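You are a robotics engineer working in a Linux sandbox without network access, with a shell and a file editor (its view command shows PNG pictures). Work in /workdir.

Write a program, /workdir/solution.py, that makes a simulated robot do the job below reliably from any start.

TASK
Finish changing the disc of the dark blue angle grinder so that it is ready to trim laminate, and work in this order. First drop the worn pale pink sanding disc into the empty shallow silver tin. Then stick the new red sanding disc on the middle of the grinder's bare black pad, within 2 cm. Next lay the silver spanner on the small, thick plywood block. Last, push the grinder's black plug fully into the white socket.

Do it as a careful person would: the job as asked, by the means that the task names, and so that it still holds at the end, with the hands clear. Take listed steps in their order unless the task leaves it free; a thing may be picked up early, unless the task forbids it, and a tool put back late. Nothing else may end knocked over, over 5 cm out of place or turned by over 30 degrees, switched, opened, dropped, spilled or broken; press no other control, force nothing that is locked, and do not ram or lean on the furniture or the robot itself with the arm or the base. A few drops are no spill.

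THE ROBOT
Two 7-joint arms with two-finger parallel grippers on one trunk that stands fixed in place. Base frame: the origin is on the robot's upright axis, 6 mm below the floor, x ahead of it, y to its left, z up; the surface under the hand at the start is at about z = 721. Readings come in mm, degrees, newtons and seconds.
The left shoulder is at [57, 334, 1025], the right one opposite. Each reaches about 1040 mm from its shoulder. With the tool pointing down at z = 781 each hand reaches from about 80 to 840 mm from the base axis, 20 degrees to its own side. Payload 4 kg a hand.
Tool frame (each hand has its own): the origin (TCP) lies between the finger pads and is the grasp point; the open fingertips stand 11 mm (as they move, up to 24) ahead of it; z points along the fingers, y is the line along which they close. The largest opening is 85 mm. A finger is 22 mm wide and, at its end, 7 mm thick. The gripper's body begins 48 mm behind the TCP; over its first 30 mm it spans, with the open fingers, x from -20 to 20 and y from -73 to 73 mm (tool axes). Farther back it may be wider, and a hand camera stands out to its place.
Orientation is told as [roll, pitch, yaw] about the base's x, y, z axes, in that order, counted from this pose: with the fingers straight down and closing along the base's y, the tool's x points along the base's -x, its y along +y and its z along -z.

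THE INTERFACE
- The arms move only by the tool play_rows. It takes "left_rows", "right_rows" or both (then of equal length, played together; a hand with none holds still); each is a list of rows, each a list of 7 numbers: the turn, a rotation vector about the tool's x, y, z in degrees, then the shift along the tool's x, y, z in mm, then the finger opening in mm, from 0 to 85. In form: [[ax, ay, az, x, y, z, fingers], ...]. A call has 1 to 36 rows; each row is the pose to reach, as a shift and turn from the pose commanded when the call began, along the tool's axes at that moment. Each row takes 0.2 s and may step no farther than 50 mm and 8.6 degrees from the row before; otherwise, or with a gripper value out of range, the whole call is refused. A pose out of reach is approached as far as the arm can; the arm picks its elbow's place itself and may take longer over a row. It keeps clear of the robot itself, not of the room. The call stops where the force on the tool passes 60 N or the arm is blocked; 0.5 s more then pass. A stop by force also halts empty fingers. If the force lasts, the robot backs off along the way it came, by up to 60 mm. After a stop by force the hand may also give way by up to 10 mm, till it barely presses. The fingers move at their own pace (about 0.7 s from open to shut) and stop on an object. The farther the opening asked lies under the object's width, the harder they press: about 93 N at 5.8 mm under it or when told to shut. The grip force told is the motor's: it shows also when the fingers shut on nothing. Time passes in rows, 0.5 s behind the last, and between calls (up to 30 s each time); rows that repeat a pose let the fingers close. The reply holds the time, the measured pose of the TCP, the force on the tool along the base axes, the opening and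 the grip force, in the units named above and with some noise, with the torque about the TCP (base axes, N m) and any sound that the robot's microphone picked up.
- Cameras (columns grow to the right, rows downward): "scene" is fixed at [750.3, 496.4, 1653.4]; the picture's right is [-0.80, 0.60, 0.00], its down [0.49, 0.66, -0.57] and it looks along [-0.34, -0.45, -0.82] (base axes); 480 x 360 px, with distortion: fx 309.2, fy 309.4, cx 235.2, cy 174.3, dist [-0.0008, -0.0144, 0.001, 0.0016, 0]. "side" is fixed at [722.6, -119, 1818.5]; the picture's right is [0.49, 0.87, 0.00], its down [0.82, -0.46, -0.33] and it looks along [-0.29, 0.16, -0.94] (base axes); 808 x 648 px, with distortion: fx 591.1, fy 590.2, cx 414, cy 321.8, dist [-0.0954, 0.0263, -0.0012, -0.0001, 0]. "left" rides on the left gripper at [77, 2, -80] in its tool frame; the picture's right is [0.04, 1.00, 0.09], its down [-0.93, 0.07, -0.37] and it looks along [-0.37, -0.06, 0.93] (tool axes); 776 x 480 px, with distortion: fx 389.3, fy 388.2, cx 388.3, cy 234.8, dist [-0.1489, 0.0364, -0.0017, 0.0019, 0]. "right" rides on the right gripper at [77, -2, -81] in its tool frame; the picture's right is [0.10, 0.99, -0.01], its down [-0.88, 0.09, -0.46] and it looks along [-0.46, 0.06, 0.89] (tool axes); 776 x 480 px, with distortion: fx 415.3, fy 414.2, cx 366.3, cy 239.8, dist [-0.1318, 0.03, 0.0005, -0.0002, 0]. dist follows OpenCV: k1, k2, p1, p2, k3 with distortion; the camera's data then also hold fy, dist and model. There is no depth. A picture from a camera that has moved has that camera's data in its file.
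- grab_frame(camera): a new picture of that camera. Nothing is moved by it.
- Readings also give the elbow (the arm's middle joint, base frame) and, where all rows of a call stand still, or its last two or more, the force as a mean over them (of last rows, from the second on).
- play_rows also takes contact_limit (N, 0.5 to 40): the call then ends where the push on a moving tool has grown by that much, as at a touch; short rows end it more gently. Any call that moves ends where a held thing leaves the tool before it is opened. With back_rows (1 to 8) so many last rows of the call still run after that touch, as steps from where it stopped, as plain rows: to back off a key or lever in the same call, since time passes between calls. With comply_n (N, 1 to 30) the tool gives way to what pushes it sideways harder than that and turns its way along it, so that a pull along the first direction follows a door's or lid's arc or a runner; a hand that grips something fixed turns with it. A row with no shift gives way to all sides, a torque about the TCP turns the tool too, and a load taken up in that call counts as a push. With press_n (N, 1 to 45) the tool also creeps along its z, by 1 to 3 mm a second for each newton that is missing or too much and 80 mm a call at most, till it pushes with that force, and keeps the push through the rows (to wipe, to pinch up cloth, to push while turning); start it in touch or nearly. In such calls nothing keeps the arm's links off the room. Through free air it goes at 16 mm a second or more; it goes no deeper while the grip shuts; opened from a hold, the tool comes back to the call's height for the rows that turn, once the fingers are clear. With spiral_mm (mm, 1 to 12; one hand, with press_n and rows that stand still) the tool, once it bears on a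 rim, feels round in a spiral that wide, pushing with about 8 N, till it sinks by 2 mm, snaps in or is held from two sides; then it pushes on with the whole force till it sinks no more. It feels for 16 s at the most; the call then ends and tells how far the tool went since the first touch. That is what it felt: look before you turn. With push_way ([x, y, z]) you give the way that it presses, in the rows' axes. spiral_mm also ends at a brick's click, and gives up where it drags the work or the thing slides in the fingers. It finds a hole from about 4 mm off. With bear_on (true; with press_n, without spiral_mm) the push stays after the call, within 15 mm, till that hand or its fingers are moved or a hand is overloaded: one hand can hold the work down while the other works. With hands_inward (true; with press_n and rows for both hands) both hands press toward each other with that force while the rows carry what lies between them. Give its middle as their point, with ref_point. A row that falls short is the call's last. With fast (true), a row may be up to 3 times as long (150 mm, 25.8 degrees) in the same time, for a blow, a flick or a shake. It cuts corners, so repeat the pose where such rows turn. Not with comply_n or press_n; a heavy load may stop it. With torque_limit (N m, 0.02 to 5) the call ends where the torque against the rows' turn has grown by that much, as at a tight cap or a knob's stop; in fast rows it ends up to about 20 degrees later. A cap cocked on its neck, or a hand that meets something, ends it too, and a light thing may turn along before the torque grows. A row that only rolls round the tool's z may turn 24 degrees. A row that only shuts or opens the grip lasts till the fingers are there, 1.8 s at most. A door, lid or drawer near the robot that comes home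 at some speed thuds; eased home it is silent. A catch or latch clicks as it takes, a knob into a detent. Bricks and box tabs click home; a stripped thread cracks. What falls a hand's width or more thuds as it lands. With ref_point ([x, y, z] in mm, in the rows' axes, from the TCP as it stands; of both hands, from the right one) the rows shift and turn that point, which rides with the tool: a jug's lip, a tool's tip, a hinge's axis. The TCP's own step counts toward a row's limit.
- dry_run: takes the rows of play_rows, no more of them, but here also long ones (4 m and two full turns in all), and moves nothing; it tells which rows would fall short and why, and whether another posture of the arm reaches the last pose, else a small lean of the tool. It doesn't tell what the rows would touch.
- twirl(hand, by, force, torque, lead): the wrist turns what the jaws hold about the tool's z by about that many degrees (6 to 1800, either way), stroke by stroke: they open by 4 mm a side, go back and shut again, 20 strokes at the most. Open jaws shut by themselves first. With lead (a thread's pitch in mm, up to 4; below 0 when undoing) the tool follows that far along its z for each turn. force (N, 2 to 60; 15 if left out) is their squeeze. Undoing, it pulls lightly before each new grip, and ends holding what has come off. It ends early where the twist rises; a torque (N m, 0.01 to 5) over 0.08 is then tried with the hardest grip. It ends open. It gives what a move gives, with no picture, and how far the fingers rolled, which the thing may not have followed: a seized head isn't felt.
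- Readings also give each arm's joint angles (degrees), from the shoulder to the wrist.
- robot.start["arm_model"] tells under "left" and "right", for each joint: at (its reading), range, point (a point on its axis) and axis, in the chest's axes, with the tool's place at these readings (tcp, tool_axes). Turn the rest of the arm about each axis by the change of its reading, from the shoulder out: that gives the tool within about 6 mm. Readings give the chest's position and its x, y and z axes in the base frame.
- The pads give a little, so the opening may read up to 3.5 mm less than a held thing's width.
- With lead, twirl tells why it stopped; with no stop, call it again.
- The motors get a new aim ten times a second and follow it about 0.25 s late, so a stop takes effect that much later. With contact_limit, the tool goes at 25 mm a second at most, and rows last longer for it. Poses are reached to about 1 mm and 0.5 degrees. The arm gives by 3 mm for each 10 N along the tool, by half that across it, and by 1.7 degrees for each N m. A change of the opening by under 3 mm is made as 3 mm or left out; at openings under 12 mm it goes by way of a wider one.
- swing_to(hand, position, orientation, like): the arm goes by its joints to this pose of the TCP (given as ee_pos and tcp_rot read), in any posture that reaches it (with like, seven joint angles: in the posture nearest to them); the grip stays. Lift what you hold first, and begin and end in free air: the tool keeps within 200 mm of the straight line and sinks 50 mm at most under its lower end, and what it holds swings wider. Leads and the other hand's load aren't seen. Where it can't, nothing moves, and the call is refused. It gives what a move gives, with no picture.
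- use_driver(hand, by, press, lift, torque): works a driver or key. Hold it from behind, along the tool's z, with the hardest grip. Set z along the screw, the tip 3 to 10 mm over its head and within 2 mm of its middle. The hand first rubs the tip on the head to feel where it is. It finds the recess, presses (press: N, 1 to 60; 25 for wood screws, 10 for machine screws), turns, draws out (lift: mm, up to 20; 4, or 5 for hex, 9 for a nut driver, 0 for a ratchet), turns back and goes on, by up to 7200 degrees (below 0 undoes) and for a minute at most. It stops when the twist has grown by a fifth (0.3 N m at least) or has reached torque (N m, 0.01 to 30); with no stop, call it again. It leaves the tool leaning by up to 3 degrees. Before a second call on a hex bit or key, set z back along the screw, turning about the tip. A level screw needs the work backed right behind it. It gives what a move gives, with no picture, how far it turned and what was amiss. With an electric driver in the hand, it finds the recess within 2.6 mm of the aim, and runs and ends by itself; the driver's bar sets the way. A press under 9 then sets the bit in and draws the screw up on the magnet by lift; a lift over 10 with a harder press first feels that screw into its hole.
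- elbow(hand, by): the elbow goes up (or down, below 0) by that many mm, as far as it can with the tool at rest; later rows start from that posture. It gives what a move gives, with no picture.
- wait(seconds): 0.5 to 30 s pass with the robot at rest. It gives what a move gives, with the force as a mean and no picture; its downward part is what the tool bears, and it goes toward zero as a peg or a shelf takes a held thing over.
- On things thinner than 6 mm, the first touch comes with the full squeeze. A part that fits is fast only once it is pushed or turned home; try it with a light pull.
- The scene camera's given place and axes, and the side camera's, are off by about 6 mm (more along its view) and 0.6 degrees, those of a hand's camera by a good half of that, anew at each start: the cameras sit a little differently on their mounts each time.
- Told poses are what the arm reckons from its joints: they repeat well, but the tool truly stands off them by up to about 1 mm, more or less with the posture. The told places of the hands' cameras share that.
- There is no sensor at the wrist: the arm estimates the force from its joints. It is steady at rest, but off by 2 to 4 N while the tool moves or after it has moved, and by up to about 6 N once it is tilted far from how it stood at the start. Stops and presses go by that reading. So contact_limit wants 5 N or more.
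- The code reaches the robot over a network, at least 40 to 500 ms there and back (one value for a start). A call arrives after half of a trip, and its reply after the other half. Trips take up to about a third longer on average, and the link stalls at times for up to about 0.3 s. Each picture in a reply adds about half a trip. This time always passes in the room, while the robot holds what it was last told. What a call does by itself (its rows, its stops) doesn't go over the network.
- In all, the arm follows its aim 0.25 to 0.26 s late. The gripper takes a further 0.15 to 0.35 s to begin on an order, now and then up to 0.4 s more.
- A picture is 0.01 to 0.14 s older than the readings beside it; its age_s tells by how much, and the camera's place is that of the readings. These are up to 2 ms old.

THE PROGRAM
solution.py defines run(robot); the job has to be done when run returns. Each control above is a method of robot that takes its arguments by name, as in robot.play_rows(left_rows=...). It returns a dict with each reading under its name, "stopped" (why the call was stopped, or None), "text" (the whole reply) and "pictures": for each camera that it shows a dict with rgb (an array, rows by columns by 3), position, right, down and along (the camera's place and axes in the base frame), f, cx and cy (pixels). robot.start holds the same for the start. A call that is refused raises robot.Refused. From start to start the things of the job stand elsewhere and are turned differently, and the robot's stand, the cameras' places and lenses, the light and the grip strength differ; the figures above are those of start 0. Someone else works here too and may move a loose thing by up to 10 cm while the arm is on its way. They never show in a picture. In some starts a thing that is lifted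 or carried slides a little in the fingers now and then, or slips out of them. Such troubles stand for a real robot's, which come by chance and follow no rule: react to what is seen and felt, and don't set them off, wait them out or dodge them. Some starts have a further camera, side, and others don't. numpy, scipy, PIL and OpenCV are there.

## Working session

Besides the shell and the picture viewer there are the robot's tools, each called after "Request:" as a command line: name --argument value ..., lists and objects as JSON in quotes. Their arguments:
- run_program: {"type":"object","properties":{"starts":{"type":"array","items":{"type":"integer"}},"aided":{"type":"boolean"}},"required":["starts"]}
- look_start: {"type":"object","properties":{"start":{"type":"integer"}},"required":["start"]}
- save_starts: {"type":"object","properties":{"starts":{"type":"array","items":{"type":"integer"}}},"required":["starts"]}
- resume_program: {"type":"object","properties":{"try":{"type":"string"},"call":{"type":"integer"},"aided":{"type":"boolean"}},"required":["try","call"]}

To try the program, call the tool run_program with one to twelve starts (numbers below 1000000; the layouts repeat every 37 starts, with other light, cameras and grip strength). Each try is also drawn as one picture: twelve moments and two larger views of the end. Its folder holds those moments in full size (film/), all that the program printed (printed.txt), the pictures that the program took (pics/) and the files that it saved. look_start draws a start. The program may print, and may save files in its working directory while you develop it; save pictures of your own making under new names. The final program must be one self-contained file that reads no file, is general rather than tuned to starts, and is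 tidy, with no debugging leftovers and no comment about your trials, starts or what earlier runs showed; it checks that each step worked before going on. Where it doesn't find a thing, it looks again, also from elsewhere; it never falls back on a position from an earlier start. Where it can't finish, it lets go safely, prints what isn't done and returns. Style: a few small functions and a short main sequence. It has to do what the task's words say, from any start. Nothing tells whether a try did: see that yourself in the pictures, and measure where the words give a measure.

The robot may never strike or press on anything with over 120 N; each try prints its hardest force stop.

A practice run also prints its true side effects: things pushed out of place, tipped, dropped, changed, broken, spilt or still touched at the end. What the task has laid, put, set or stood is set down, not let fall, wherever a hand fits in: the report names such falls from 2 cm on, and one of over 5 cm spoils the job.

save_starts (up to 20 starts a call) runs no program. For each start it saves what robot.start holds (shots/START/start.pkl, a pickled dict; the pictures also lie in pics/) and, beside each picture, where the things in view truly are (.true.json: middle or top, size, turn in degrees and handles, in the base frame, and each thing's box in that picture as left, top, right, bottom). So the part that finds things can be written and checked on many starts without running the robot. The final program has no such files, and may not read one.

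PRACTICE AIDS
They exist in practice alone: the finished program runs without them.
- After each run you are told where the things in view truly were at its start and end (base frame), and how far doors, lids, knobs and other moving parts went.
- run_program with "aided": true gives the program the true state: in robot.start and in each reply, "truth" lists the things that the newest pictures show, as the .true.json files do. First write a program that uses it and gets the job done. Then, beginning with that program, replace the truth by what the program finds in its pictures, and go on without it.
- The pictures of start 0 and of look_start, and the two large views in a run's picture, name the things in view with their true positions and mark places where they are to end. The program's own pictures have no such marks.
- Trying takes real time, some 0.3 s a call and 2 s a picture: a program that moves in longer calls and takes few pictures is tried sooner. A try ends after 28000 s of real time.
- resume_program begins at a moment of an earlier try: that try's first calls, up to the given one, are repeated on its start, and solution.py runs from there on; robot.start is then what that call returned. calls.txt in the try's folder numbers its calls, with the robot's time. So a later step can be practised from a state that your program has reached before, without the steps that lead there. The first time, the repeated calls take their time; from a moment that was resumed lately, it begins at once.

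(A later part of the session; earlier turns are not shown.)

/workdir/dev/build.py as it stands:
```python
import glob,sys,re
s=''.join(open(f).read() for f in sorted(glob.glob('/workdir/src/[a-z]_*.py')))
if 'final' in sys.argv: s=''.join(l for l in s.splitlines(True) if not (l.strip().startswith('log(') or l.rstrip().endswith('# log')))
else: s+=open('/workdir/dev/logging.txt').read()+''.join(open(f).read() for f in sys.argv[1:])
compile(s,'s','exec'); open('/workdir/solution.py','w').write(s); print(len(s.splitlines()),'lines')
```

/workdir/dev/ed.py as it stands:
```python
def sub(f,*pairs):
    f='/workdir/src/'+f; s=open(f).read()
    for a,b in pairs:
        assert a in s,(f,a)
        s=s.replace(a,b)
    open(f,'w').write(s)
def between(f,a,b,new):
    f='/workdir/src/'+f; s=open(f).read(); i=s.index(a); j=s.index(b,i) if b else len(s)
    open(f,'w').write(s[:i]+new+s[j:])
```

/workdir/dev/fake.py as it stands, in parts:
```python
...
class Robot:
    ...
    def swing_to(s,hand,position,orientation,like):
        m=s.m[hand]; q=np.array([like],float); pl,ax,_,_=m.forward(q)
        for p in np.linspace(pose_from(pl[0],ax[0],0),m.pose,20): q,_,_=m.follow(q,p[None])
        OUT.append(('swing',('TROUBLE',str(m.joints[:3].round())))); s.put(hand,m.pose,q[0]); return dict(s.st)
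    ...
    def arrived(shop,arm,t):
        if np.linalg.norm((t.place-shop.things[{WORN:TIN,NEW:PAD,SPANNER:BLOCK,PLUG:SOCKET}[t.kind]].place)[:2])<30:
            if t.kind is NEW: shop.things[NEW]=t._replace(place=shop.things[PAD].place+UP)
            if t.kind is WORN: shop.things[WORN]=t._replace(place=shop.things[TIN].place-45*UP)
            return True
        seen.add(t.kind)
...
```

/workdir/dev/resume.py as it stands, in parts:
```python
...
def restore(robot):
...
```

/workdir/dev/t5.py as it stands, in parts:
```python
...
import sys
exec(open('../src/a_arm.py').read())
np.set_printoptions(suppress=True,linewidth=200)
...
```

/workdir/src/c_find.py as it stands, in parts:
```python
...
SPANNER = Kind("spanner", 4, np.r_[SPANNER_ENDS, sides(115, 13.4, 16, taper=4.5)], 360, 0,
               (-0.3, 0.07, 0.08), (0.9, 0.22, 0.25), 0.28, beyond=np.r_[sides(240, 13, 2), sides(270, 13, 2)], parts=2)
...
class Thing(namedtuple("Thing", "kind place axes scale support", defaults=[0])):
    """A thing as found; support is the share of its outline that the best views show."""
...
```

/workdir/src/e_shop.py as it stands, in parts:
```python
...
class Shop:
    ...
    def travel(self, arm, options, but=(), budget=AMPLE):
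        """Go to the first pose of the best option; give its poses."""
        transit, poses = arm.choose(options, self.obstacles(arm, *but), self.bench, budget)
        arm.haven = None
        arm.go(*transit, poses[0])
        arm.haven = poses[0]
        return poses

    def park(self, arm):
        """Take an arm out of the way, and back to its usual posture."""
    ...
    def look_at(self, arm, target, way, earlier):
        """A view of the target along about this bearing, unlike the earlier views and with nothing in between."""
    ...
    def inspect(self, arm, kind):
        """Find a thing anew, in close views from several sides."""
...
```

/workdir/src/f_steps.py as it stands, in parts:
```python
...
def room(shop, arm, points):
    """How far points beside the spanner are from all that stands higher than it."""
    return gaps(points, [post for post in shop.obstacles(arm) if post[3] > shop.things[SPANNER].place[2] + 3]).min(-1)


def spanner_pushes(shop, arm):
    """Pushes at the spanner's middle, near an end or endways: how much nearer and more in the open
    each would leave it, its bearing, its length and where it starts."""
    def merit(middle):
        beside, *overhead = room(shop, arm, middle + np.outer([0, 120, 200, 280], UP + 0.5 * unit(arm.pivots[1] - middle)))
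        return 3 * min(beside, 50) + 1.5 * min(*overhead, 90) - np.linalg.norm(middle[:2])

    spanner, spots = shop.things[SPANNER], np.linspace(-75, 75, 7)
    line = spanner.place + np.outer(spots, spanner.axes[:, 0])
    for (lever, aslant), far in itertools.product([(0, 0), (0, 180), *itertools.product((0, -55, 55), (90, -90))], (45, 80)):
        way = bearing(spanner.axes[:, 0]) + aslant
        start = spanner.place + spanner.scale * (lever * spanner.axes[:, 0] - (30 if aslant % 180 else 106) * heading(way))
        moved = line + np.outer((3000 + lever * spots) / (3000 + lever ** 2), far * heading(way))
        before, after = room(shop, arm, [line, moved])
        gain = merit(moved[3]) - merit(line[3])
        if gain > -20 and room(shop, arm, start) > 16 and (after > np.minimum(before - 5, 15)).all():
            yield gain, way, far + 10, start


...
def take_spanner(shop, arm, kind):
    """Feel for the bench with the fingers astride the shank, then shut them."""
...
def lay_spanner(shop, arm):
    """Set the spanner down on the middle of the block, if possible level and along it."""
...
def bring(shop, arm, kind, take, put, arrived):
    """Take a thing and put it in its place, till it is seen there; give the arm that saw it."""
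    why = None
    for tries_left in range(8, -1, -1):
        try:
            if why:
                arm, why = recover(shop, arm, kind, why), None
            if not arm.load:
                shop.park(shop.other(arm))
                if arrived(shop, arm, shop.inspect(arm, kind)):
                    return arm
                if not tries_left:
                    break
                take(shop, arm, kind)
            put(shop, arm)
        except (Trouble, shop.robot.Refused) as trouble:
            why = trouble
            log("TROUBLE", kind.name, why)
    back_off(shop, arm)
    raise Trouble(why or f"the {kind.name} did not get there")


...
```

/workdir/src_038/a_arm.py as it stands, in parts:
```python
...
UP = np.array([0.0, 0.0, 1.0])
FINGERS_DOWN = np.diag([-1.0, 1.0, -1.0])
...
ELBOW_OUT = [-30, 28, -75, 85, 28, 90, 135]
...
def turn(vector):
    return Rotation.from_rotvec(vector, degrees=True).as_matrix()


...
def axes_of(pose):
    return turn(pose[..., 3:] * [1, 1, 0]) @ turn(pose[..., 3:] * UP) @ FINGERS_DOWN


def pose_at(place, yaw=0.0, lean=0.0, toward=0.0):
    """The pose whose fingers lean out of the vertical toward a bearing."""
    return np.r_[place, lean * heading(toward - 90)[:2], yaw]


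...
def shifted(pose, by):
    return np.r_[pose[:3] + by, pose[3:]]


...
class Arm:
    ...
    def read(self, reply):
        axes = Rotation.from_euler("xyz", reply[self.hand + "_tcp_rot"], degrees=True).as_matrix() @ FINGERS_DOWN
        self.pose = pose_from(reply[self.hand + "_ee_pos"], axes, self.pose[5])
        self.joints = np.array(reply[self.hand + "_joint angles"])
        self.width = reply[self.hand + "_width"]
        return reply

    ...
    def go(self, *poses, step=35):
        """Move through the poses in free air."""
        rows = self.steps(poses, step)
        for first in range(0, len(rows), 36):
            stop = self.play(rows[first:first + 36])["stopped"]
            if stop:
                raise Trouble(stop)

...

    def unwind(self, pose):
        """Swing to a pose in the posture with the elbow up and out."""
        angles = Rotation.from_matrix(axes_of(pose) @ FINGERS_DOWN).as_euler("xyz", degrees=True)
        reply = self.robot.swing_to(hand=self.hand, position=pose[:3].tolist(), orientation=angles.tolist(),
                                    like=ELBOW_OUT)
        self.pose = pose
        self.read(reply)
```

```bash
cd /workdir && sed -n 70,76p runs/038_start108/calls.txt; cat > solution.py <<'EOF'
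import numpy as np
def run(robot):
    print(robot.start['right_ee_pos'], robot.start['right_joint angles'], robot.start['left_ee_pos'])
    for yaw in (-70,-70,-10,-130,-70):
        try:
            r=robot.swing_to(hand='right',position=[420,-480,1140],orientation=[0,0,yaw],like=[-30, 28, -75, 85, 28, 90, 135])
            print(yaw,'ok',r['right_joint angles'],r['time_s'],r['stopped'])
        except robot.Refused as e:
            print(yaw,'refused',e)
EOF
```

```text
70 174.4 s grab_frame
71 178.8 s play_rows
72 179.2 s grab_frame
73 183.9 s play_rows
74 191.4 s play_rows
75 191.8 s grab_frame
76 196.5 s play_rows
```

Request:
resume_program --try "038_start108" --call 74

```text
start 108: the program ran to its end; ended at 210 s after 5 calls; force stops 0; side effects: none; picture: runs/042_start108/film.png
truly, at the start (base frame, mm): used sanding disc middle [529.0, -202.0, 832.0], turned 85.0 degrees; shallow tin middle [765.0, -244.0, 742.0], turned 68.0 degrees; new coarse disc middle [537.0, -13.0, 788.0], turned 85.0 degrees; grinder pad face top [740.0, 256.0, 814.0], turned 85.0 degrees; spanner middle [773.0, -48.0, 720.0], turned -4.0 degrees; plywood block middle [423.0, 89.0, 725.0], turned 100.0 degrees; grinder plug middle [404.0, -187.0, 738.0], turned 137.0 degrees; socket middle [364.0, -483.0, 747.0], turned 85.0 degrees; glue spreader middle [638.0, 140.0, 997.0], turned 110.0 degrees; wood stain tin middle [549.0, -199.0, 774.0], turned 85.0 degrees; claw hammer middle [530.0, -499.0, 731.0], turned 92.0 degrees; amber screw tub middle [674.0, -392.0, 755.0], turned 79.0 degrees; cut-off glue bottle middle [638.0, 140.0, 856.0], turned 85.0 degrees; laminate chip middle [624.0, -420.0, 717.0], turned -176.0 degrees; small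 wax polish tin middle [537.0, -13.0, 752.0], turned 85.0 degrees; grinder switch middle [643.0, 231.0, 746.0], slid to 0.0 (shut 0.0, open 11.0)
truly, at the end (base frame, mm): used sanding disc middle [766.0, -241.0, 721.0], turned 100.0 degrees; shallow tin middle [766.0, -244.0, 742.0], turned 68.0 degrees; new coarse disc middle [537.0, -13.0, 788.0], turned 85.0 degrees; grinder pad face top [740.0, 256.0, 814.0], turned 85.0 degrees; spanner middle [773.0, -48.0, 720.0], turned -4.0 degrees; plywood block middle [423.0, 89.0, 725.0], turned 100.0 degrees; grinder plug middle [404.0, -187.0, 738.0], turned 137.0 degrees; socket middle [364.0, -483.0, 747.0], turned 85.0 degrees; glue spreader middle [638.0, 140.0, 997.0], turned 110.0 degrees; cut-off glue bottle middle [638.0, 140.0, 856.0], turned 85.0 degrees; small wax polish tin middle [537.0, -13.0, 752.0], turned 85.0 degrees; wood stain tin middle [549.0, -199.0, 774.0], turned 85.0 degrees; grinder switch middle [643.0, 231.0, 746.0], slid to 0.0 (shut 0.0, open 11.0); angle grinder middle [624.0, 266.0, 752.0], turned -5.0 degrees; grinder pad middle [740.0, 256.0, 808.0], turned to -0.0 degrees (shut 0.0, open 360.0); laminate chip middle [771.0, 79.0, 717.0], turned -152.0 degrees
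truly, parts that move: grinder switch slides from 0 (shut) to 11 (open) mm: 0 at the start, 0 to 0 on the way, 0 at the end; grinder pad turns from 0 (shut) to 360 (open) degrees: -0 at the start, -0 to -0 on the way, -0 at the end
[419.1, -479.2, 1139.8] [26.9, 16.4, 69.0, 79.4, 164.6, -94.4, -30.0] [483.4, 32.8, 961.0]
-70 refused it found no way there; nothing moved
-70 refused it found no way there; nothing moved
-10 refused it found no way there; nothing moved
-130 ok [-31.4, 10.7, -11.0, 77.5, 2.0, 91.8, 70.8] 205.7 None
-70 ok [-56.9, 15.2, -46.6, 76.3, 10.8, 93.1, 121.9] 209.4 None
```

```bash
cd /workdir/dev && cat > /tmp/e3.py <<'EOF'
from ed import *
between('e_shop.py','    def park(self, arm):','    def look_at(','''    def park(self, arm):
        """Take an arm out of the way, and back to its usual posture."""
        options = [(abs(yaw - 70), [pose_at([420, arm.side * 480, 1140], arm.side * yaw)]) for yaw in (70, 130, 190, 10, 250, -50, 310)]
        if np.abs(arm.pose - options[0][1][0]).max() > 50:
            self.travel(arm, options)
            for _, (pose,) in options[:4]:
                if not arm.load and (np.abs(arm.joints - ELBOW_OUT)[1:] > [40, 40, 90, 90, 90, 180]).any():
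                    with contextlib.suppress(self.robot.Refused):
                        return arm.unwind(pose)

''')
EOF
PYTHONPATH=. python3 /tmp/e3.py; cat fake.py | head -120
```

```text
# reachability of the planned moves on all layouts, with a kinematic stand-in for the robot
exec(open('/workdir/dev/lab.py').read())
VERB='-v' in sys.argv
OUT=[]
def log(*a):
    if a[0] in('choose','TROUBLE'):
        import inspect as I
        names=[f.function for f in I.stack()[1:7]]
        who=[n for n in names if n not in('choose','travel','approach')][0]
        OUT.append((who,a))
        if VERB: print('  ',who,*a)
class Robot:
    class Refused(Exception): pass
    def __init__(s,d): s.start=d; s.st=dict(d); s.m={h:Arm(s,h) for h in('left','right')}; s.rows=0; s.calls=0; s.w=1.2
    def put(s,h,p,q):
        s.st[h+'_ee_pos']=p[:3]; s.st[h+'_tcp_rot']=Rotation.from_matrix(axes_of(p)@FINGERS_DOWN).as_euler('xyz',degrees=True); s.st[h+'_joint angles']=q; s.m[h].pose=p; s.m[h].joints=q
    def play_rows(s,**k):
        h='left' if 'left_rows' in k else 'right'; rows=np.array(k[h+'_rows']); m=s.m[h]; A=axes_of(m.pose); p0=p=m.pose; q=m.joints[None]; assert len(rows)<=36,len(rows)
        last=np.zeros(7); far=-(A@rows[-1,3:6])[2]; hit='contact_limit' in k and (abs(far-30)<.1 or abs(far-10)<.1)
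        if 'spiral_mm' in k: p0=shifted(p0,-25*UP)
        for r in rows:
            assert np.linalg.norm(r[3:6]-last[3:6])<50 and np.linalg.norm(turn_of(turn(last[:3]).T@turn(r[:3])))<8.6; last=r
            p=pose_from(p0[:3]+A@r[3:6],A@turn(r[:3]),p[5]); q,_,miss=m.follow(q,p[None])
            if hit and np.linalg.norm(r[3:6])>(17 if far>20 else 1): break
        s.rows+=len(rows); s.calls+=1
        s.put(h,p,q[0]); s.st[h+'_width']=rows[-1,6] or s.w; s.st['heard']='snap'; s.st['stopped']='touch' if hit else None
        return dict(s.st)
    def swing_to(s,hand,position,orientation,like):
        m=s.m[hand]; q=np.array([like],float); pl,ax,_,_=m.forward(q)
        for p in np.linspace(pose_from(pl[0],ax[0],0),m.pose,20): q,_,_=m.follow(q,p[None])
        OUT.append(('swing',('TROUBLE',str(m.joints[:3].round())))); s.put(hand,m.pose,q[0]); return dict(s.st)
def explain(arm,route,posts):
    q,last=arm.joints[None],arm.pose
    for leg,goal in enumerate(route):
        G=[];M=[];Q=[]
        for p in np.linspace(last,goal,14)[1:]:
            q,pts,miss=arm.follow(q,p[None]); c,rad=arm.balls(p[None],pts,0<leg<=TRANSIT); g=(gaps(c,posts)-rad[:,None])[0]; G.append((round(float(g.min())),*map(int,np.unravel_index(g.argmin(),g.shape)))); M.append(miss[0]); Q.append(q[0])
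        print('      leg',leg,goal.round(),'gap,ball,post',min(G),np.round(posts[min(G)[2]]),'miss %.0f'%max(M),q[0].round(),'minq2 %.0f'%np.min(Q,0)[1])
        last=goal
choose0=Arm.choose; touch0=Arm.touch
def choose(arm,options,posts,bench,budget):
    options=list(options)
    try: return choose0(arm,options,posts,bench,budget)
    except Trouble:
        if '-k' in sys.argv: sys.argv.remove('-k')
        elif '-x' in sys.argv:
            print(len(options),"options",{tuple(by_point(p[-1],-TIP*UP)[:2].round().tolist()) for c,p in options})
            G=np.array([p for c,p in options]); D=np.array([[*t,*p] for p in G for t in arm.transits(p[0],[0],[0],[540],[[0,1]])]); H=np.array([c for c,p in options])+arm.rate(D,posts,TRANSIT).reshape(len(G),-1).min(1); print('hopes',np.sort(H)[:8].round())
            g,p=arm.debug; m=np.minimum(g.min(1),p).reshape(len(G),-1).max(1)
            R=np.array([[*t,*p] for p in G[np.argsort(-m)[:8]] for t in arm.transits(p[0],(bench+100,bench+180,bench+270,1130))]); arm.rate(R,posts); g,p=arm.debug
            for i in {np.minimum(g.min(1),p).argmax()}: print('   route',g[i].min(),p[i]); explain(arm,R[i],posts)
            sys.exit()
        raise
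Arm.choose=choose
def tilt_of(s):
    f=f'/workdir/data/{s}.plug'
    return pickle.load(open(f,'rb')) if os.path.exists(f) else None
for s in [int(a) for a in sys.argv[1:] if a.isdigit()] or range(37):
    d,T=load(s); OUT.clear(); t0=time.time()
    if os.path.exists(f'/workdir/data/{s}.pkl'): T={**pickle.load(open(f'/workdir/data/{s}.pkl','rb'))[11]['truth'],**T}
    d0=dict(d); d0.update({k:v for k,v in load(0)[0].items() if k.startswith(('left','right','arm_model','chest'))})
    r=Robot(d0); shop=Shop(r); shop.bench=T['plywood block']['foot_top_z'][0]; shop.scale=sc=T['grinder pad face']['size'][0]/100
    def th(k,n,scale=None,dz=0): t=T[n]; return Thing(k,top(t)+dz*UP,turn(UP*t['yaw']),scale or t['size'][0]/np.ptp(k.outline[:,0]))
    for k,n in((PAD,'grinder pad face'),(WORN,'used sanding disc'),(NEW,'new coarse disc'),(TIN,'shallow tin'),(TUB,'amber screw tub'),(BOTTLE,'cut-off glue bottle'),(BLOCK,'plywood block'),(SOCKET,'socket')):
        if n in T: shop.things[k]=th(k,n)
    shop.things[SPANNER]=th(SPANNER,'spanner',dz=-5); p=th(PLUG,'grinder plug',sc); pp=tilt_of(s)
    shop.things[PLUG]=p._replace(place=np.r_[p.place[:2],shop.bench+30*sc]) if pp is None else p._replace(place=pp[0],axes=pp[1])
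    shop.things[GRINDER]=Thing(GRINDER,shop.things[PAD].place-130*heading(T['socket']['yaw']-90),np.eye(3),1)
    if 'wood stain tin' not in T: t=T['used sanding disc']; T['wood stain tin']=dict(t,centre=t['centre']+20*sc*heading(T['socket']['yaw']-80),size=np.multiply(t['size'],1.085))
    if 'small wax polish tin' not in T: t=T['new coarse disc']; T['small wax polish tin']=dict(t,size=np.multiply(t['size'],.72))
    shop.stands={WORN:th(WORN,'wood stain tin'),NEW:th(NEW,'small wax polish tin')}
    for a in sys.argv:
        if a.startswith('-m'):
            rng=np.random.default_rng([s,int(a[2:])]); k=(SPANNER,TIN,BLOCK)[int(a[2:])%3]; t=shop.things[k]
            P=[q for o in shop.things if o not in(k,PAD) for q in shop.posts_of(o)]+[x.post() for x in shop.stands.values()]
            while True:
                n=t._replace(place=t.place+rng.uniform(60,100)*heading(rng.uniform(0,360)))
                if int(a[2:])>=30: n=t._replace(place=t.place+((shop.things[BLOCK].place-t.place)*rng.uniform(0,1)+rng.uniform(0,70)*heading(rng.uniform(0,360)))*[1,1,0],axes=turn(UP*rng.uniform(0,360)))
                if gaps(n.outline()[0]*[1,1,0]+(shop.bench+3)*UP,P).min()>(1 if int(a[2:])>=30 else 8) and n.place[0]>shop.things[SOCKET].place[0]-20: break
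            shop.things[k]=n; print(k.name,n.place[:2].round(),end=' ')
    if '-42' in sys.argv: shop.things[SPANNER]=shop.things[SPANNER]._replace(place=shop.things[SPANNER].place+[85,21,0])
    for a in shop.arms: a.go(pose_at([450,a.side*450,1140],a.side*30),pose_at([400,a.side*500,1140],a.side*30))
    STEPS[0]=('s',lambda s:0); shop.views=[]; shop.look=lambda arm:Thing(0,by_point(arm.pose,[-77,0,80])[:3],0,0); has_stayed=lambda *a:True
    def loc(kind,*a):
        r.w={SPANNER:14,PLUG:34*sc,SOCKET:34*sc}.get(kind,1.2); return shop.things[kind]
    shop.locate=loc; seen=set()
    def touch(arm,pose,force=6):
        v=(pose-arm.pose)[:3]; t=shop.things[SPANNER]
        if force==8:
            rr=(by_point(arm.pose,-TIP*UP)[:3]-t.place)@t.axes[:,0]*t.axes[:,0]; v=v-10*unit(v); w=np.cross(rr,v)/(3000+rr@rr)
            shop.things[SPANNER]=t._replace(place=t.place+v-np.cross(w,rr),axes=turn(np.degrees(np.arctan(w))*UP)@t.axes); OUT.append(('push',('T',str(v[:2].round())+' w%.0f'%np.degrees(w[2]))))
        return touch0(arm,pose,force)
    Arm.touch=touch
    def arrived(shop,arm,t):
        if np.linalg.norm((t.place-shop.things[{WORN:TIN,NEW:PAD,SPANNER:BLOCK,PLUG:SOCKET}[t.kind]].place)[:2])<30:
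            if t.kind is NEW: shop.things[NEW]=t._replace(place=shop.things[PAD].place+UP)
            if t.kind is WORN: shop.things[WORN]=t._replace(place=shop.things[TIN].place-45*UP)
            return True
        seen.add(t.kind)
    in_tin=on_pad=on_block=in_socket=arrived
    if '-s' in sys.argv:
        STEPS[1]=STEPS[2]=STEPS[4]=STEPS[0]; shop.things[WORN]=shop.things[WORN]._replace(place=shop.things[TIN].place-45*UP); shop.things[NEW]=shop.things[NEW]._replace(place=shop.things[PAD].place+UP)
    Shop0=Shop; Shop=lambda r:shop; run(r); Shop=Shop0
    print(s,'rows',r.rows,'calls',r.calls,'%.0fs'%(time.time()-t0),'look max',max(int(a[3][5:]) for w,a in OUT if w=='look_at'),'|','|'.join(w[:7]+' '+(a[3][5:]+' '+a[4].replace('gap ','g').replace('play ','p') if a[0]=='choose' else '!'+a[1]) for w,a in OUT if w not in('look_at','park','swing') and (a[0]!='choose' or int(a[3][5:])>65)),flush=True)
```

```bash
cd /workdir/dev && cat > /tmp/e4.py <<'EOF'
from ed import *
between('e_shop.py','    def park(self, arm):','    def look_at(','''    def park(self, arm):
        """Take an arm out of the way, and back to its usual posture."""
        poses = [pose_at([420, arm.side * 480, 1140], arm.side * yaw) for yaw in (70, 130, 190, 10, 250, -50, 310)]
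        if np.abs(arm.pose - poses[0]).max() > 50:
            self.travel(arm, [(abs(pose[5] - poses[0][5]), [pose]) for pose in poses])
            if not arm.load and (np.abs(arm.joints - ELBOW_OUT)[1:] > [40, 40, 90, 90, 90, 180]).any():
                arm.unwind(*poses[:4])

''')
between('a_arm.py','    def unwind(self, pose):','','''    def unwind(self, *poses):
        """Swing into the posture with the elbow up and out, at the first of the poses that allows it."""
        for pose in poses:
            angles = Rotation.from_matrix(axes_of(pose) @ FINGERS_DOWN).as_euler("xyz", degrees=True)
            with contextlib.suppress(self.robot.Refused):
                reply = self.robot.swing_to(hand=self.hand, position=pose[:3].tolist(), orientation=angles.tolist(),
                                            like=ELBOW_OUT)
                self.pose = pose
                return self.read(reply)
''')
sub('f_steps.py',
('''        if gain > -20 and room(shop, arm, start) > 16 and (after > np.minimum(before - 5, 15)).all():
            yield gain, way, far + 10, start
''','''        free = room(shop, arm, start) > 16 and (after > np.minimum(before - 5, 15)).all()
        if free and gain > -20 and spanner.place[2] < shop.bench + 12:
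            yield gain, way, far + 10, start
'''),
('''    """Take a thing and put it in its place, till it is seen there; give the arm that saw it."""
    why = None
''','''    """Take a thing and put it in its place, till it is seen there; give the arm that saw it.
    A spanner that has merely fallen onto the block is taken up and laid down properly."""
    why, laid = None, kind is not SPANNER
'''),
('''                if arrived(shop, arm, shop.inspect(arm, kind)):
''','''                if arrived(shop, arm, shop.inspect(arm, kind)) and (laid or not tries_left):
'''),
('''            put(shop, arm)
        except''','''            put(shop, arm)
            laid = True
        except'''))
EOF
PYTHONPATH=. python3 /tmp/e4.py; cd ..; python3 dev/build.py; cat dev/resume.py; cat /tmp/body.txt; sh dev/q.sh 038 101 "grasp.* w 1[0-9]" 30 "find" | cut -c1-190
```

```text
1278 lines
# resume.py RUN_START PIC body.txt : builds a solution.py with restore(robot) giving the Shop as at that picture
from lab import *
import subprocess
r,i,body=sys.argv[1],int(sys.argv[2]),sys.argv[3]
S=meta(r); p=S[i]
L=lambda x:x.tolist() if hasattr(x,'tolist') else [L(a) for a in x] if isinstance(x,(tuple,list)) else x
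err={q['hand']:L(q['err']) for q in S if q['bench']}
T=p['truth']; stands=p.get('stands') or {k:(top(T[n]),np.eye(3),T[n]['size'][0]/98,0) for k,n in(('worn disc','wood stain tin'),('new disc','small wax polish tin')) if n in T}
open('/tmp/res.txt','w').write(f'''

def restore(robot):
    K={{k.name:k for k in globals().values() if isinstance(k,Kind)}}
    mk=lambda n,t: Thing(K[n],np.array(t[0]),np.array(t[1]),t[2],t[3])
    shop=Shop(robot); shop.bench={float(p['bench'])}
    shop.things={{K[n]:mk(n,t) for n,t in {({n:L(t) for n,t in p['things'].items()})}.items()}}
    shop.stands={{K[n]:mk(n,t) for n,t in {({n:L(t) for n,t in stands.items()})}.items()}}
    shop.scale=shop.things[PAD].scale
    for a in shop.arms:
        a.camera_error=np.array({err}.get(a.hand,[0]*6)); st={({h:L(v) for h,v in p['arms'].items()})}[a.hand]
        a.pose[5]=st[0][5]+wrap(a.pose[5]-st[0][5]); a.opening=min(85,a.width)
        if st[2]: a.load=mk(st[3],st[2]); a.taken_at=np.array(st[5]); a.opening=0
    return shop
'''+open(body).read())
subprocess.run(['python3','build.py','/tmp/res.txt'])
def run(robot):
    shop=restore(robot); arm=shop.left
    arm.load=None; arm.go(shifted(arm.pose,70*UP))
    try: bring(shop, shop.left, SPANNER, take_spanner, lay_spanner, on_block); print('done')
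    except Trouble as t: print('FAILED',t)
    stand_clear(shop)dev/q.sh: line 2: printf: 038: invalid octal number
awk: fatal: cannot open file `/workdir/runs/003_start101/log.txt' for reading: No such file or directory
```

```bash
cd /workdir; grep -n "c13[5-9] \|c14[0-4] " runs/038_start101/log.txt | cut -c1-190; sed -n 136,144p runs/038_start101/calls.txt; cd dev; python3 resume.py 038_start101 42 /tmp/body.txt
```

```text
70:  330 c135 p42    . left [608.   56.4 729.2  -0.3  -0.1   0.2] w 31.7 F [-0.7, -0.2, 0.4]  stopped in row 13 (left hand): the force on the tool changed by as much as was asked; the comman
71:  330 c135 p42 land True -0.8
72:  332 c136 p42    grasp [607.6  56.7 730.2  -0.3  -0.2  -0.3] w 12.1
73:  334 c137 p42 choose left [468. 310. 834.  -0.  -0.  -9.] cost 12 gap 15 (18) play 33
74:  339 c138 p42    . left [467.5 309.4 834.6  -0.1  -0.1  -9.3] w 0.0 F [-2.1, -0.7, -1.4]  stopped in row 18 (left hand): the held thing left the tool; the commanded pose is now the measu
75:  339 c138 p42 TROUBLE spanner stopped in row 18 (left hand): the held thing left the tool; the commanded pose is now the measured one
76:  344 c141 p42 choose left [397. 309. 987.   0.  -5.   0.] cost 2 gap 36 (18) play 32
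77:  347 c143 p43 choose left [432. 249. 987.   4.  -2.  60.] cost 5 gap 56 (18) play 43
136 332.0 s play_rows
137 333.9 s play_rows
138 338.9 s play_rows
139 340.2 s play_rows
140 342.2 s play_rows
141 344.1 s play_rows
142 347.1 s play_rows
143 347.3 s grab_frame
144 351.3 s play_rowsTraceback (most recent call last):
  File "/workdir/dev/resume.py", line 5, in <module>
    S=meta(r); p=S[i]
  File "/workdir/dev/lab.py", line 36, in meta
    def meta(r): return pickle.load(open(rundir(r)+'/meta.pkl','rb'))
                                         ~~~~~~^^^
  File "/workdir/dev/lab.py", line 35, in rundir
    return sorted(glob.glob(f'/workdir/runs/*_start{r}' if '_' not in str(r) else '/workdir/runs/%03d_start%d'%tuple(map(int,r.split('_')))))[-1]
                                                                                                               ~~~~~^^^^^^^^^^^^^^^^^^^^^^^
ValueError: invalid literal for int() with base 10: 'start101'
```

```bash
cd /workdir/dev; python3 resume.py 38_101 42 /tmp/body.txt
```

```text
1298 lines
```

Request:
resume_program --try "038_start101" --call 141

```text
start 101: the program ran to its end; ended at 431 s after 36 calls; force stops 0; side effects: spanner was dropped, not set down; picture: runs/043_start101/film.png
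truly, at the start (base frame, mm): used sanding disc middle [507.0, -33.0, 817.0], turned 85.0 degrees; shallow tin middle [714.0, -61.0, 730.0], turned 22.0 degrees; new coarse disc middle [514.0, 150.0, 771.0], turned 85.0 degrees; grinder pad face top [711.0, 412.0, 800.0], turned 85.0 degrees; spanner middle [608.0, 57.0, 709.0], turned 0.0 degrees; plywood block middle [469.0, 310.0, 714.0], turned -9.0 degrees; grinder plug middle [385.0, -66.0, 726.0], turned 54.0 degrees; socket middle [348.0, -307.0, 735.0], turned 85.0 degrees; glue spreader middle [619.0, 262.0, 965.0], turned 108.0 degrees; cut-off glue bottle middle [619.0, 262.0, 835.0], turned 83.0 degrees; wood stain tin middle [527.0, -30.0, 761.0], turned 85.0 degrees; small wax polish tin middle [514.0, 150.0, 738.0], turned 85.0 degrees; claw hammer middle [509.0, -322.0, 719.0], turned 92.0 degrees; grinder cord middle [439.0, 333.0, 714.0]; laminate chip middle [600.0, -229.0, 706.0], turned -176.0 degrees; grinder switch middle [616.0, 388.0, 734.0], slid to 0.0 (shut 0.0, open 10.0)
truly, at the end (base frame, mm): used sanding disc middle [717.0, -60.0, 710.0], turned 45.0 degrees; shallow tin middle [714.0, -61.0, 730.0], turned 22.0 degrees; new coarse disc middle [718.0, 412.0, 801.0], turned 126.0 degrees; grinder pad face top [707.0, 413.0, 800.0], turned 86.0 degrees; spanner middle [467.0, 312.0, 725.0], turned -41.0 degrees; plywood block middle [468.0, 312.0, 714.0], turned -8.0 degrees; grinder plug middle [385.0, -66.0, 726.0], turned 54.0 degrees; socket middle [348.0, -307.0, 735.0], turned 85.0 degrees; glue spreader middle [620.0, 261.0, 965.0], turned 108.0 degrees; cut-off glue bottle middle [621.0, 262.0, 835.0], turned 82.0 degrees
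truly, parts that move: grinder switch slides from 0 (shut) to 10 (open) mm: 0 at the start, 0 to 0 on the way, 0 at the end; grinder pad turns from 0 (shut) to 360 (open) degrees: 0 at the start, 0 to 1.3 on the way, 0.7 at the end
done
```

```bash
cd /workdir; cut -c1-200 runs/043_start101/log.txt; ls runs/043_start101 runs/038_start101; grep -l "left the tool" runs/*/log.txt | while read f; do echo $f $(grep "TROUBLE.*left the tool" $f | awk '{print $5,$6}' | tr '\n' ';'); done
```

```text
  347 c2 p0 choose left [397. 309. 987.   0.  -5.   0.] cost 2 gap 41 (18) play 33
  350 c4 p1 choose left [432. 249. 987.   4.  -2.  60.] cost 5 gap 56 (18) play 43
  354 c6 p2 choose left [485. 295. 999.  -6.  -8. 140.] cost 19 gap 24 (18) play 44
  358 c8 p3 find spanner 3 [508.9 275.4 725.2] 0.34 0.62 scale 0.92
  358 c8 p3 find spanner 3 [483.  268.9 708.3] 0.27 0.42 scale 0.98
  358 c8 p3 find spanner 3 [503.5 248.1 725.4] 0.25 0.35 scale 0.93
  358 c8 p3 find spanner 3 [445.1 275.2 708.2] 0.23 0.42 scale 1.02
  358 c8 p3 find spanner 3 [517.8 394.1 708.4] 0.22 0.26 scale 0.92
  358 c8 p3 find spanner 3 [397.6 351.4 708.3] 0.21 0.25 scale 0.92
  358 c8 p3 find spanner 3 [477.1 286.8 724.8] 0.20 0.29 scale 0.92
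  358 c8 p3 find spanner 3 [390.2 284.  708.3] 0.19 0.26 scale 0.96
  358 c8 p3 find spanner 3 [500.8 391.6 724.8] 0.19 0.26 scale 0.97
  358 c8 p3 find spanner 3 [507.4 289.5 725.5] 0.18 0.42 scale 0.92
  358 c8 p3 choose left [528. 165. 874.  20.   3. 100.] cost 38 gap 16 (18) play 35
  364 c10 p4 choose left [474. 215. 898.   4.  -2.  60.] cost 2 gap 24 (18) play 43
  368 c12 p5 choose left [439. 275. 898.   0.  -5.   0.] cost 5 gap 40 (18) play 31
  372 c14 p6 find spanner 3 [509.7 274.6 725.1] 0.24 0.55 scale 0.92
  372 c14 p6 find spanner 3 [485.5 275.5 724.4] 0.22 0.46 scale 0.91
  372 c14 p6 find spanner 3 [500.2 233.1 725. ] 0.19 0.24 scale 0.97
  372 c14 p6 find spanner 3 [486.6 260.1 724.6] 0.19 0.29 scale 0.92
  372 c14 p6 find spanner 3 [512.6 381.6 708.4] 0.18 0.17 scale 0.98
  372 c14 p6 find spanner 3 [505.4 251.1 725.3] 0.18 0.32 scale 0.92
  372 c14 p6 find spanner 3 [482.3 290.9 708.5] 0.18 0.29 scale 0.97
  372 c14 p6 find spanner 3 [510.4 296.6 708.2] 0.17 0.25 scale 0.96
  372 c14 p6 find spanner 3 [471.1 273.  707.9] 0.15 0.31 scale 0.93
  372 c14 p6 find spanner 3 [535.2 384.3 708.1] 0.15 0.16 scale 0.92
  372 c14 p6 stayed plywood block [0.8 0.4] 0.83
  372 c14 p6 on block [-46.9  27.6   5.7]
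  375 c15 p6 choose left [500. 275. 837.  -0. -24.  -1.] cost 36 gap 19 (18) play 15
  378 c17 p7 stayed spanner [-0.9  1.4] 0.48
  389 c19 p7    . left [500.4 275.  747.3  -0.2 -24.3  -0.5] w 31.9 F [-0.8, -0.4, 0.5]  stopped in row 11 (left hand): the force on the tool changed by as much as was asked; the commanded pose now li
  389 c19 p7 land True 0.2
  391 c20 p7    grasp [500.6 274.6 748.2  -0.2 -24.4  -0.5] w 12.1
  393 c21 p7 choose left [461. 315. 836. -15. -19. -39.] cost 57 gap 4 (17) play 13
  397 c23 p7    load [467.8 309.2 813.5] w 12.1
  397 c23 p8 stayed plywood block [0.2 2.4] 0.83
  408 c25 p8    . left [461.1 316.2 749.  -15.7 -19.  -39.6] w 12.1 F [0.1, 0.0, 0.0]  stopped in row 10 (left hand): the force on the tool changed by as much as was asked; the commanded pose now lies
  408 c25 p8 land True -3.4
  414 c29 p8 choose left [398. 310. 901.   0.  -5.   0.] cost 3 gap 70 (12) play 23
  417 c31 p9 choose left [433. 249. 901.   4.  -2.  60.] cost 5 gap 47 (18) play 34
  421 c33 p10 choose left [480. 290. 913.  -9.  -5. 120.] cost 35 gap 18 (18) play 37
  426 c35 p11 find spanner 3 [465.  311.1 724.8] 0.31 0.64 scale 0.90
  426 c35 p11 find spanner 3 [453.  329.2 708.5] 0.22 0.30 scale 0.98
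  426 c35 p11 find spanner 3 [483.4 345.4 724.7] 0.21 0.33 scale 0.92
  426 c35 p11 find spanner 3 [398.4 350.2 708.4] 0.20 0.20 scale 0.92
  426 c35 p11 find spanner 3 [394.6 281.1 724.8] 0.20 0.30 scale 1.01
  426 c35 p11 find spanner 3 [481.5 304.5 708.4] 0.20 0.41 scale 1.02
  426 c35 p11 find spanner 3 [462.6 295.7 725.1] 0.19 0.35 scale 1.01
  426 c35 p11 find spanner 3 [450.7 311.4 724.9] 0.18 0.34 scale 1.03
  426 c35 p11 find spanner 3 [434.8 340.6 708.3] 0.18 0.31 scale 0.97
  426 c35 p11 find spanner 3 [479.8 258.8 708.4] 0.17 0.19 scale 1.02
  426 c35 p11 stayed plywood block [-0.1  2. ] 0.84
  426 c35 p11 on block [ 3.3 -1.1  5.4]
  426 c35 p11 choose left [ 420.  480. 1140.    0.   -0.   70.] cost 0 gap 34 (18) play 23
runs/038_start101:
calls.txt
film
film.png
log.txt
meta.pkl
pics
printed.txt
solution.py

runs/043_start101:
calls.txt
film
film.png
log.txt
meta.pkl
pics
printed.txt
solution.py
runs/018_start0/log.txt worn disc;
runs/018_start1/log.txt
runs/019_start0/log.txt spanner stopped;
runs/020_start48/log.txt
runs/024_start40/log.txt
runs/025_start40/log.txt
runs/029_start75/log.txt spanner stopped;
runs/034_start75/log.txt spanner stopped;
runs/034_start77/log.txt spanner stopped;
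runs/034_start89/log.txt
runs/038_start101/log.txt spanner stopped;
runs/038_start108/log.txt plug stopped;
```

```bash
cd /workdir; for r in 018_start0 018_start1 019_start0 020_start48 024_start40 029_start75 034_start75 034_start77 034_start89 038_start101 038_start108; do echo == $r; grep -B5 -m1 "left the tool" runs/$r/log.txt | grep -v "find\|stayed" | cut -c1-150; done; cat runs/038_start101/printed.txt | head
```

```text
== 018_start0
   91 c37 p15 choose left [ 423. -131.  967.   51.  -61.  130.] cost 120 gap 6 (5) play 11
  106 c42 p16    . left [ 457.3 -102.2  857.4   50.9  -61.5  129.5] w 1.2 F [-0.2, 2.0, -1.0]  
  107 c43 p16    . left [ 456.6 -101.4  916.7   51.3  -61.3  130.3] w 1.2 F [0.5, 0.8, -1.4]  
  107 c43 p16 choose left [712. -24. 898.   0. -30.  90.] cost 0 gap 22 (14) play 33
  109 c44 p16    . left [568.1 -67.2 909.4  29.1 -47.8 112.9] w 0.0 F [0.4, 1.4, -0.3]  stopped in row 8 (left hand): the held thing left the tool; th
== 018_start1
  185 c76 p26    truth laminate chip [763.0, 175.0, 711.0] -> [651.0, -297.0, 711.0] yaw 141.0 tilt 0
  185 c76 p27 on pad [-179.  -272.9  -24.4]
  188 c77 p27 choose left [500. 168. 916. -70. -26.  20.] cost 82 gap 9 (6) play 12
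  201 c82 p28    . left [515.5 126.1 805.7 -70.7 -25.6  19.9] w 0.0 F [-0.8, 2.4, 3.1]  stopped in row 3 (left hand): the held thing left the tool; th
== 019_start0
  292 c134 p46 on block [-312.9  -59.3   -7.8]
  294 c135 p46 choose left [667. 131. 864.   0.   0. 164.] cost 2 gap 25 (0) play 38
  304 c139 p47    . left [667.  130.8 743.9   0.1   0.3 164.2] w 40.4 F [-0.4, 1.3, 0.6]  stopped in row 15 (left hand): the force on the tool changed
  308 c142 p47    . left [666.9 130.8 842.4   0.1   0.2 164.2] w 0.0 F [-0.4, 2.4, -2.1]  stopped in row 7 (left hand): the held thing left the tool; 
== 020_start48
  212 c82 p30 choose left [450. 119. 958.   3.  -4.  40.] cost 6 gap 106 (18) play 44
  217 c84 p31 choose left [538. 103. 958.   4.   2. 120.] cost 2 gap 103 (5) play 35
  221 c86 p32 choose left [470. 255. 922. -71. -26.  20.] cost 84 gap 8 (6) play 12
  234 c91 p33    . left [485.4 212.9 812.2 -71.1 -26.2  20.1] w 0.0 F [-0.7, 2.7, 0.5]  stopped in row 3 (left hand): the held thing left the tool; th
== 024_start40
  325 c-1 p0    . left [808.7  78.5 825.8  21.1 -30.   48.6] w 22.3 F [-1.0, 0.3, 1.2]  stopped in row 5 (left hand): the force on the tool changed by
  325 c0 p0    . right [ 418.  -478.8 1138.8    0.3   -0.1  -70.1] w 85.1 F [-0.2, 1.1, -1.7]  stopped in row 5 (left hand): the force on the tool cha
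  332 c5 p0    . left [808.1  77.7 853.1  21.2 -29.8  48.6] w 0.0 F [-2.5, -1.6, -0.8]  stopped in row 3 (left hand): the held thing left the tool; th
== 029_start75
  350 c125 p39    . left [670.4  24.4 732.6   0.   -0.   11.6] w 48.3 F [-2.0, -0.2, 3.5]  stopped in row 12 (left hand): the force on the tool change
  350 c125 p39 land True -1.5
  355 c128 p39    . left [670.2  24.8 735.7   0.1   0.   12.1] w 22.5 F [-1.8, -0.4, 3.6]  stopped in row 4 (left hand): the force on the tool changed
  357 c129 p39    grasp [670.1  24.3 736.    0.1   0.   12.1] w 13.2
  359 c130 p39 choose left [443. 202. 843.  -0.  -0. 264.] cost 3 gap 18 (18) play 26
  362 c131 p39    . left [669.9  26.6 886.9  -0.3   0.3  12.1] w 0.0 F [-0.6, -1.1, 1.1]  stopped in row 4 (left hand): the held thing left the tool; 
== 034_start75
  358 c127 p39    . left [668.3  25.6 732.4  -0.2  -0.   13.3] w 48.3 F [-0.7, -1.3, 2.9]  stopped in row 12 (left hand): the force on the tool change
  358 c127 p39 land True -0.7
  363 c130 p39    . left [668.9  25.9 735.3  -0.2  -0.   13.3] w 22.5 F [-1.0, -1.4, 3.2]  stopped in row 4 (left hand): the force on the tool changed
  365 c131 p39    grasp [668.   25.4 735.7  -0.2  -0.   13.2] w 13.2
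  368 c132 p39 choose left [444. 202. 843.   0.   0. 264.] cost 3 gap 18 (18) play 26
  373 c133 p39    . left [580.5  94.4 887.1   0.2   0.3 111.2] w 0.0 F [1.6, -1.2, 1.6] thud stopped in row 16 (left hand): the held thing left the to
== 034_start77
  563 c216 p59    . right [814.8  26.6 824.7  34.1 -12.7 -98.7] w 48.4 F [-0.6, 0.0, 0.6]  stopped in row 14 (right hand): the force on the tool chang
  563 c216 p59 land True 2.0
  567 c219 p59    . right [814.5  27.3 825.2  34.1 -12.7 -98.6] w 22.4 F [0.8, 1.0, 0.0]  stopped in row 6 (right hand): the force on the tool changed
  569 c220 p59    grasp [814.7  27.3 825.3  34.1 -12.7 -98.6] w 15.5
  570 c221 p59    . right [813.9  27.7 881.4  34.1 -12.7 -98.6] w 0.0 F [0.4, 0.5, -0.8]  stopped in row 5 (right hand): the held thing left the tool;
== 034_start89
  317 c131 p39 choose left [459. 251. 822.  -0.  -0. 193.] cost 20 gap 18 (18) play 8
  324 c132 p39    . left [458.8 249.9 821.   -0.   -0.3 193.2] w 12.0 F [-1.1, 0.3, -1.0]  
  324 c133 p39    truth spanner [706.0, 39.0, 697.0] -> [452.0, 247.0, 799.0] yaw -166.0 tilt 2
  324 c133 p39    load [459.1 249.9 799. ] w 12.0
  332 c134 p40    . left [459.3 251.  755.1  -0.2   0.2 192.2] w 0.0 F [0.7, 2.3, -1.9]  stopped in row 35 (left hand): the held thing left the tool; 
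== 038_start101
  330 c135 p42    . left [608.   56.4 729.2  -0.3  -0.1   0.2] w 31.7 F [-0.7, -0.2, 0.4]  stopped in row 13 (left hand): the force on the tool change
  330 c135 p42 land True -0.8
  332 c136 p42    grasp [607.6  56.7 730.2  -0.3  -0.2  -0.3] w 12.1
  334 c137 p42 choose left [468. 310. 834.  -0.  -0.  -9.] cost 12 gap 15 (18) play 33
  339 c138 p42    . left [467.5 309.4 834.6  -0.1  -0.1  -9.3] w 0.0 F [-2.1, -0.7, -1.4]  stopped in row 18 (left hand): the held thing left the tool
== 038_start108
  455 c166 p54 holes -1.24 -0.01
  458 c167 p54 choose right [ 402. -148.  865.  -33.    4. -144.] cost 73 gap 10 (0) play 19
  476 c172 p55    grasp [ 399.5 -172.2  758.7  -32.7    4.3 -144.2] w 38.3
  478 c173 p55    . right [ 399.1 -172.3  846.2  -32.7    3.7 -144.2] w 0.0 F [1.2, -2.5, 0.5]  stopped in row 7 (right hand): the held thing left the
spanner stopped in row 18 (left hand): the held thing left the tool; the commanded pose is now the measured on
spanner the left arm has no free way there
spanner the fingers did not land where they should
spanner the left arm has no free way there
spanner the fingers did not land where they should
spanner the left arm has no free way there
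spanner the fingers did not land where they should
spanner the left arm has no free way there
spanner the fingers did not land where they should
Not done: spanner onto the block, plug into the socket (the fingers did not land where they should).
```

```bash
cd /workdir; printf 'def run(robot):\n    robot.wait(seconds=1)\n' > solution.py
```

```text
(no output)
```

Request:
resume_program --try "038_start101" --call 141

```text
start 101: the program ran to its end; ended at 346 s after 1 calls; force stops 0; side effects: spanner was dropped, not set down; picture: runs/044_start101/film.png
truly, at the start (base frame, mm): used sanding disc middle [507.0, -33.0, 817.0], turned 85.0 degrees; shallow tin middle [714.0, -61.0, 730.0], turned 22.0 degrees; new coarse disc middle [514.0, 150.0, 771.0], turned 85.0 degrees; grinder pad face top [711.0, 412.0, 800.0], turned 85.0 degrees; spanner middle [608.0, 57.0, 709.0], turned 0.0 degrees; plywood block middle [469.0, 310.0, 714.0], turned -9.0 degrees; grinder plug middle [385.0, -66.0, 726.0], turned 54.0 degrees; socket middle [348.0, -307.0, 735.0], turned 85.0 degrees; glue spreader middle [619.0, 262.0, 965.0], turned 108.0 degrees; cut-off glue bottle middle [619.0, 262.0, 835.0], turned 83.0 degrees; wood stain tin middle [527.0, -30.0, 761.0], turned 85.0 degrees; small wax polish tin middle [514.0, 150.0, 738.0], turned 85.0 degrees; claw hammer middle [509.0, -322.0, 719.0], turned 92.0 degrees; grinder cord middle [439.0, 333.0, 714.0]; laminate chip middle [600.0, -229.0, 706.0], turned -176.0 degrees; grinder switch middle [616.0, 388.0, 734.0], slid to 0.0 (shut 0.0, open 10.0)
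truly, at the end (base frame, mm): used sanding disc middle [717.0, -60.0, 710.0], turned 45.0 degrees; shallow tin middle [714.0, -61.0, 730.0], turned 22.0 degrees; new coarse disc middle [718.0, 412.0, 801.0], turned 126.0 degrees; grinder pad face top [707.0, 413.0, 800.0], turned 86.0 degrees; spanner middle [507.0, 277.0, 724.0], turned 2.0 degrees; plywood block middle [469.0, 310.0, 714.0], turned -9.0 degrees; grinder plug middle [385.0, -66.0, 726.0], turned 54.0 degrees; socket middle [348.0, -307.0, 735.0], turned 85.0 degrees; grinder cord middle [437.0, 333.0, 714.0]; cut-off glue bottle middle [621.0, 262.0, 835.0], turned 82.0 degrees; small wax polish tin middle [514.0, 150.0, 738.0], turned 85.0 degrees; grinder switch middle [613.0, 389.0, 734.0], slid to 0.0 (shut 0.0, open 10.0); glue spreader middle [620.0, 261.0, 965.0], turned 108.0 degrees; angle grinder middle [593.0, 422.0, 740.0], turned -4.0 degrees; grinder pad middle [707.0, 413.0, 794.0], turned to 0.7 degrees (shut 0.0, open 360.0); flat file middle [651.0, 493.0, 708.0], turned 178.0 degrees
truly, parts that move: grinder switch slides from 0 (shut) to 10 (open) mm: 0 at the start, 0 to 0 on the way, 0 at the end; grinder pad turns from 0 (shut) to 360 (open) degrees: 0.7 at the start, 0.7 to 0.7 on the way, 0.7 at the end
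```

Request:
resume_program --try "034_start75" --call 135

```text
start 75: the program ran to its end; ended at 378 s after 1 calls; force stops 0; side effects: spanner was dropped, not set down; picture: runs/045_start75/film.png
truly, at the start (base frame, mm): used sanding disc middle [540.0, -113.0, 821.0], turned 89.0 degrees; shallow tin middle [757.0, -128.0, 734.0], turned 75.0 degrees; new coarse disc middle [536.0, 71.0, 777.0], turned 89.0 degrees; grinder pad face top [716.0, 343.0, 804.0], turned 89.0 degrees; spanner middle [680.0, 30.0, 714.0], turned 13.0 degrees; plywood block middle [442.0, 202.0, 719.0], turned 84.0 degrees; grinder plug middle [438.0, -158.0, 730.0], turned 142.0 degrees; socket middle [399.0, -395.0, 739.0], turned 89.0 degrees; wood stain tin middle [560.0, -108.0, 765.0], turned 89.0 degrees; claw hammer middle [562.0, -400.0, 725.0], turned 96.0 degrees; glue spreader middle [706.0, 200.0, 977.0], turned 149.0 degrees; laminate chip middle [651.0, -297.0, 711.0], turned 141.0 degrees; small wax polish tin middle [536.0, 71.0, 743.0], turned 89.0 degrees; cut-off glue bottle middle [706.0, 200.0, 843.0], turned 124.0 degrees; amber screw tub middle [769.0, -270.0, 747.0], turned 76.0 degrees; grinder cord middle [418.0, 286.0, 712.0]
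truly, at the end (base frame, mm): used sanding disc middle [759.0, -130.0, 714.0], turned 102.0 degrees; shallow tin middle [757.0, -128.0, 734.0], turned 75.0 degrees; new coarse disc middle [712.0, 346.0, 805.0], turned 36.0 degrees; grinder pad face top [716.0, 343.0, 804.0], turned 87.0 degrees; spanner middle [602.0, 124.0, 722.0], turned 121.0 degrees; plywood block middle [442.0, 202.0, 719.0], turned 84.0 degrees; grinder plug middle [438.0, -158.0, 730.0], turned 142.0 degrees; socket middle [399.0, -395.0, 739.0], turned 89.0 degrees; small wax polish tin middle [536.0, 71.0, 743.0], turned 89.0 degrees; cut-off glue bottle middle [706.0, 200.0, 843.0], turned 124.0 degrees; glue spreader middle [706.0, 200.0, 977.0], turned 149.0 degrees; wood stain tin middle [560.0, -108.0, 765.0], turned 89.0 degrees; laminate chip middle [763.0, 175.0, 711.0], turned -127.0 degrees; grinder switch middle [623.0, 314.0, 738.0], slid to 0.0 (shut 0.0, open 10.0); angle grinder middle [602.0, 346.0, 744.0], turned -1.0 degrees; grinder pad middle [716.0, 343.0, 798.0], turned to -2.0 degrees (shut 0.0, open 360.0)
truly, parts that move: grinder pad turns from 0 (shut) to 360 (open) degrees: 0 at the start, -2 to 0.5 on the way, -2 at the end; grinder switch slides from 0 (shut) to 10 (open) mm: 0 at the start, 0 to 0 on the way, 0 at the end
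```

```bash
cd /workdir/dev; cat > /tmp/body2.txt <<'EOF'
def run(robot):
    shop=restore(robot); arm=shop.left
    arm.load=None; arm.go(shifted(arm.pose,70*UP))
    shop.things[SPANNER]=Thing(SPANNER,np.array([509.,275.,725.]),turn(UP*181.),.92)
    take_spanner(shop,arm,SPANNER)
    print(arm.width, arm.pose.round())
    p=arm.pose
    arm.go(shifted(p,[0,0,130]),shifted(p,[-20,150,130]),shifted(p,[0,0,130]))
    lay_spanner(shop,arm)
    print(arm.pose.round())
EOF
python3 resume.py 38_101 42 /tmp/body2.txt
```

```text
1302 lines
```

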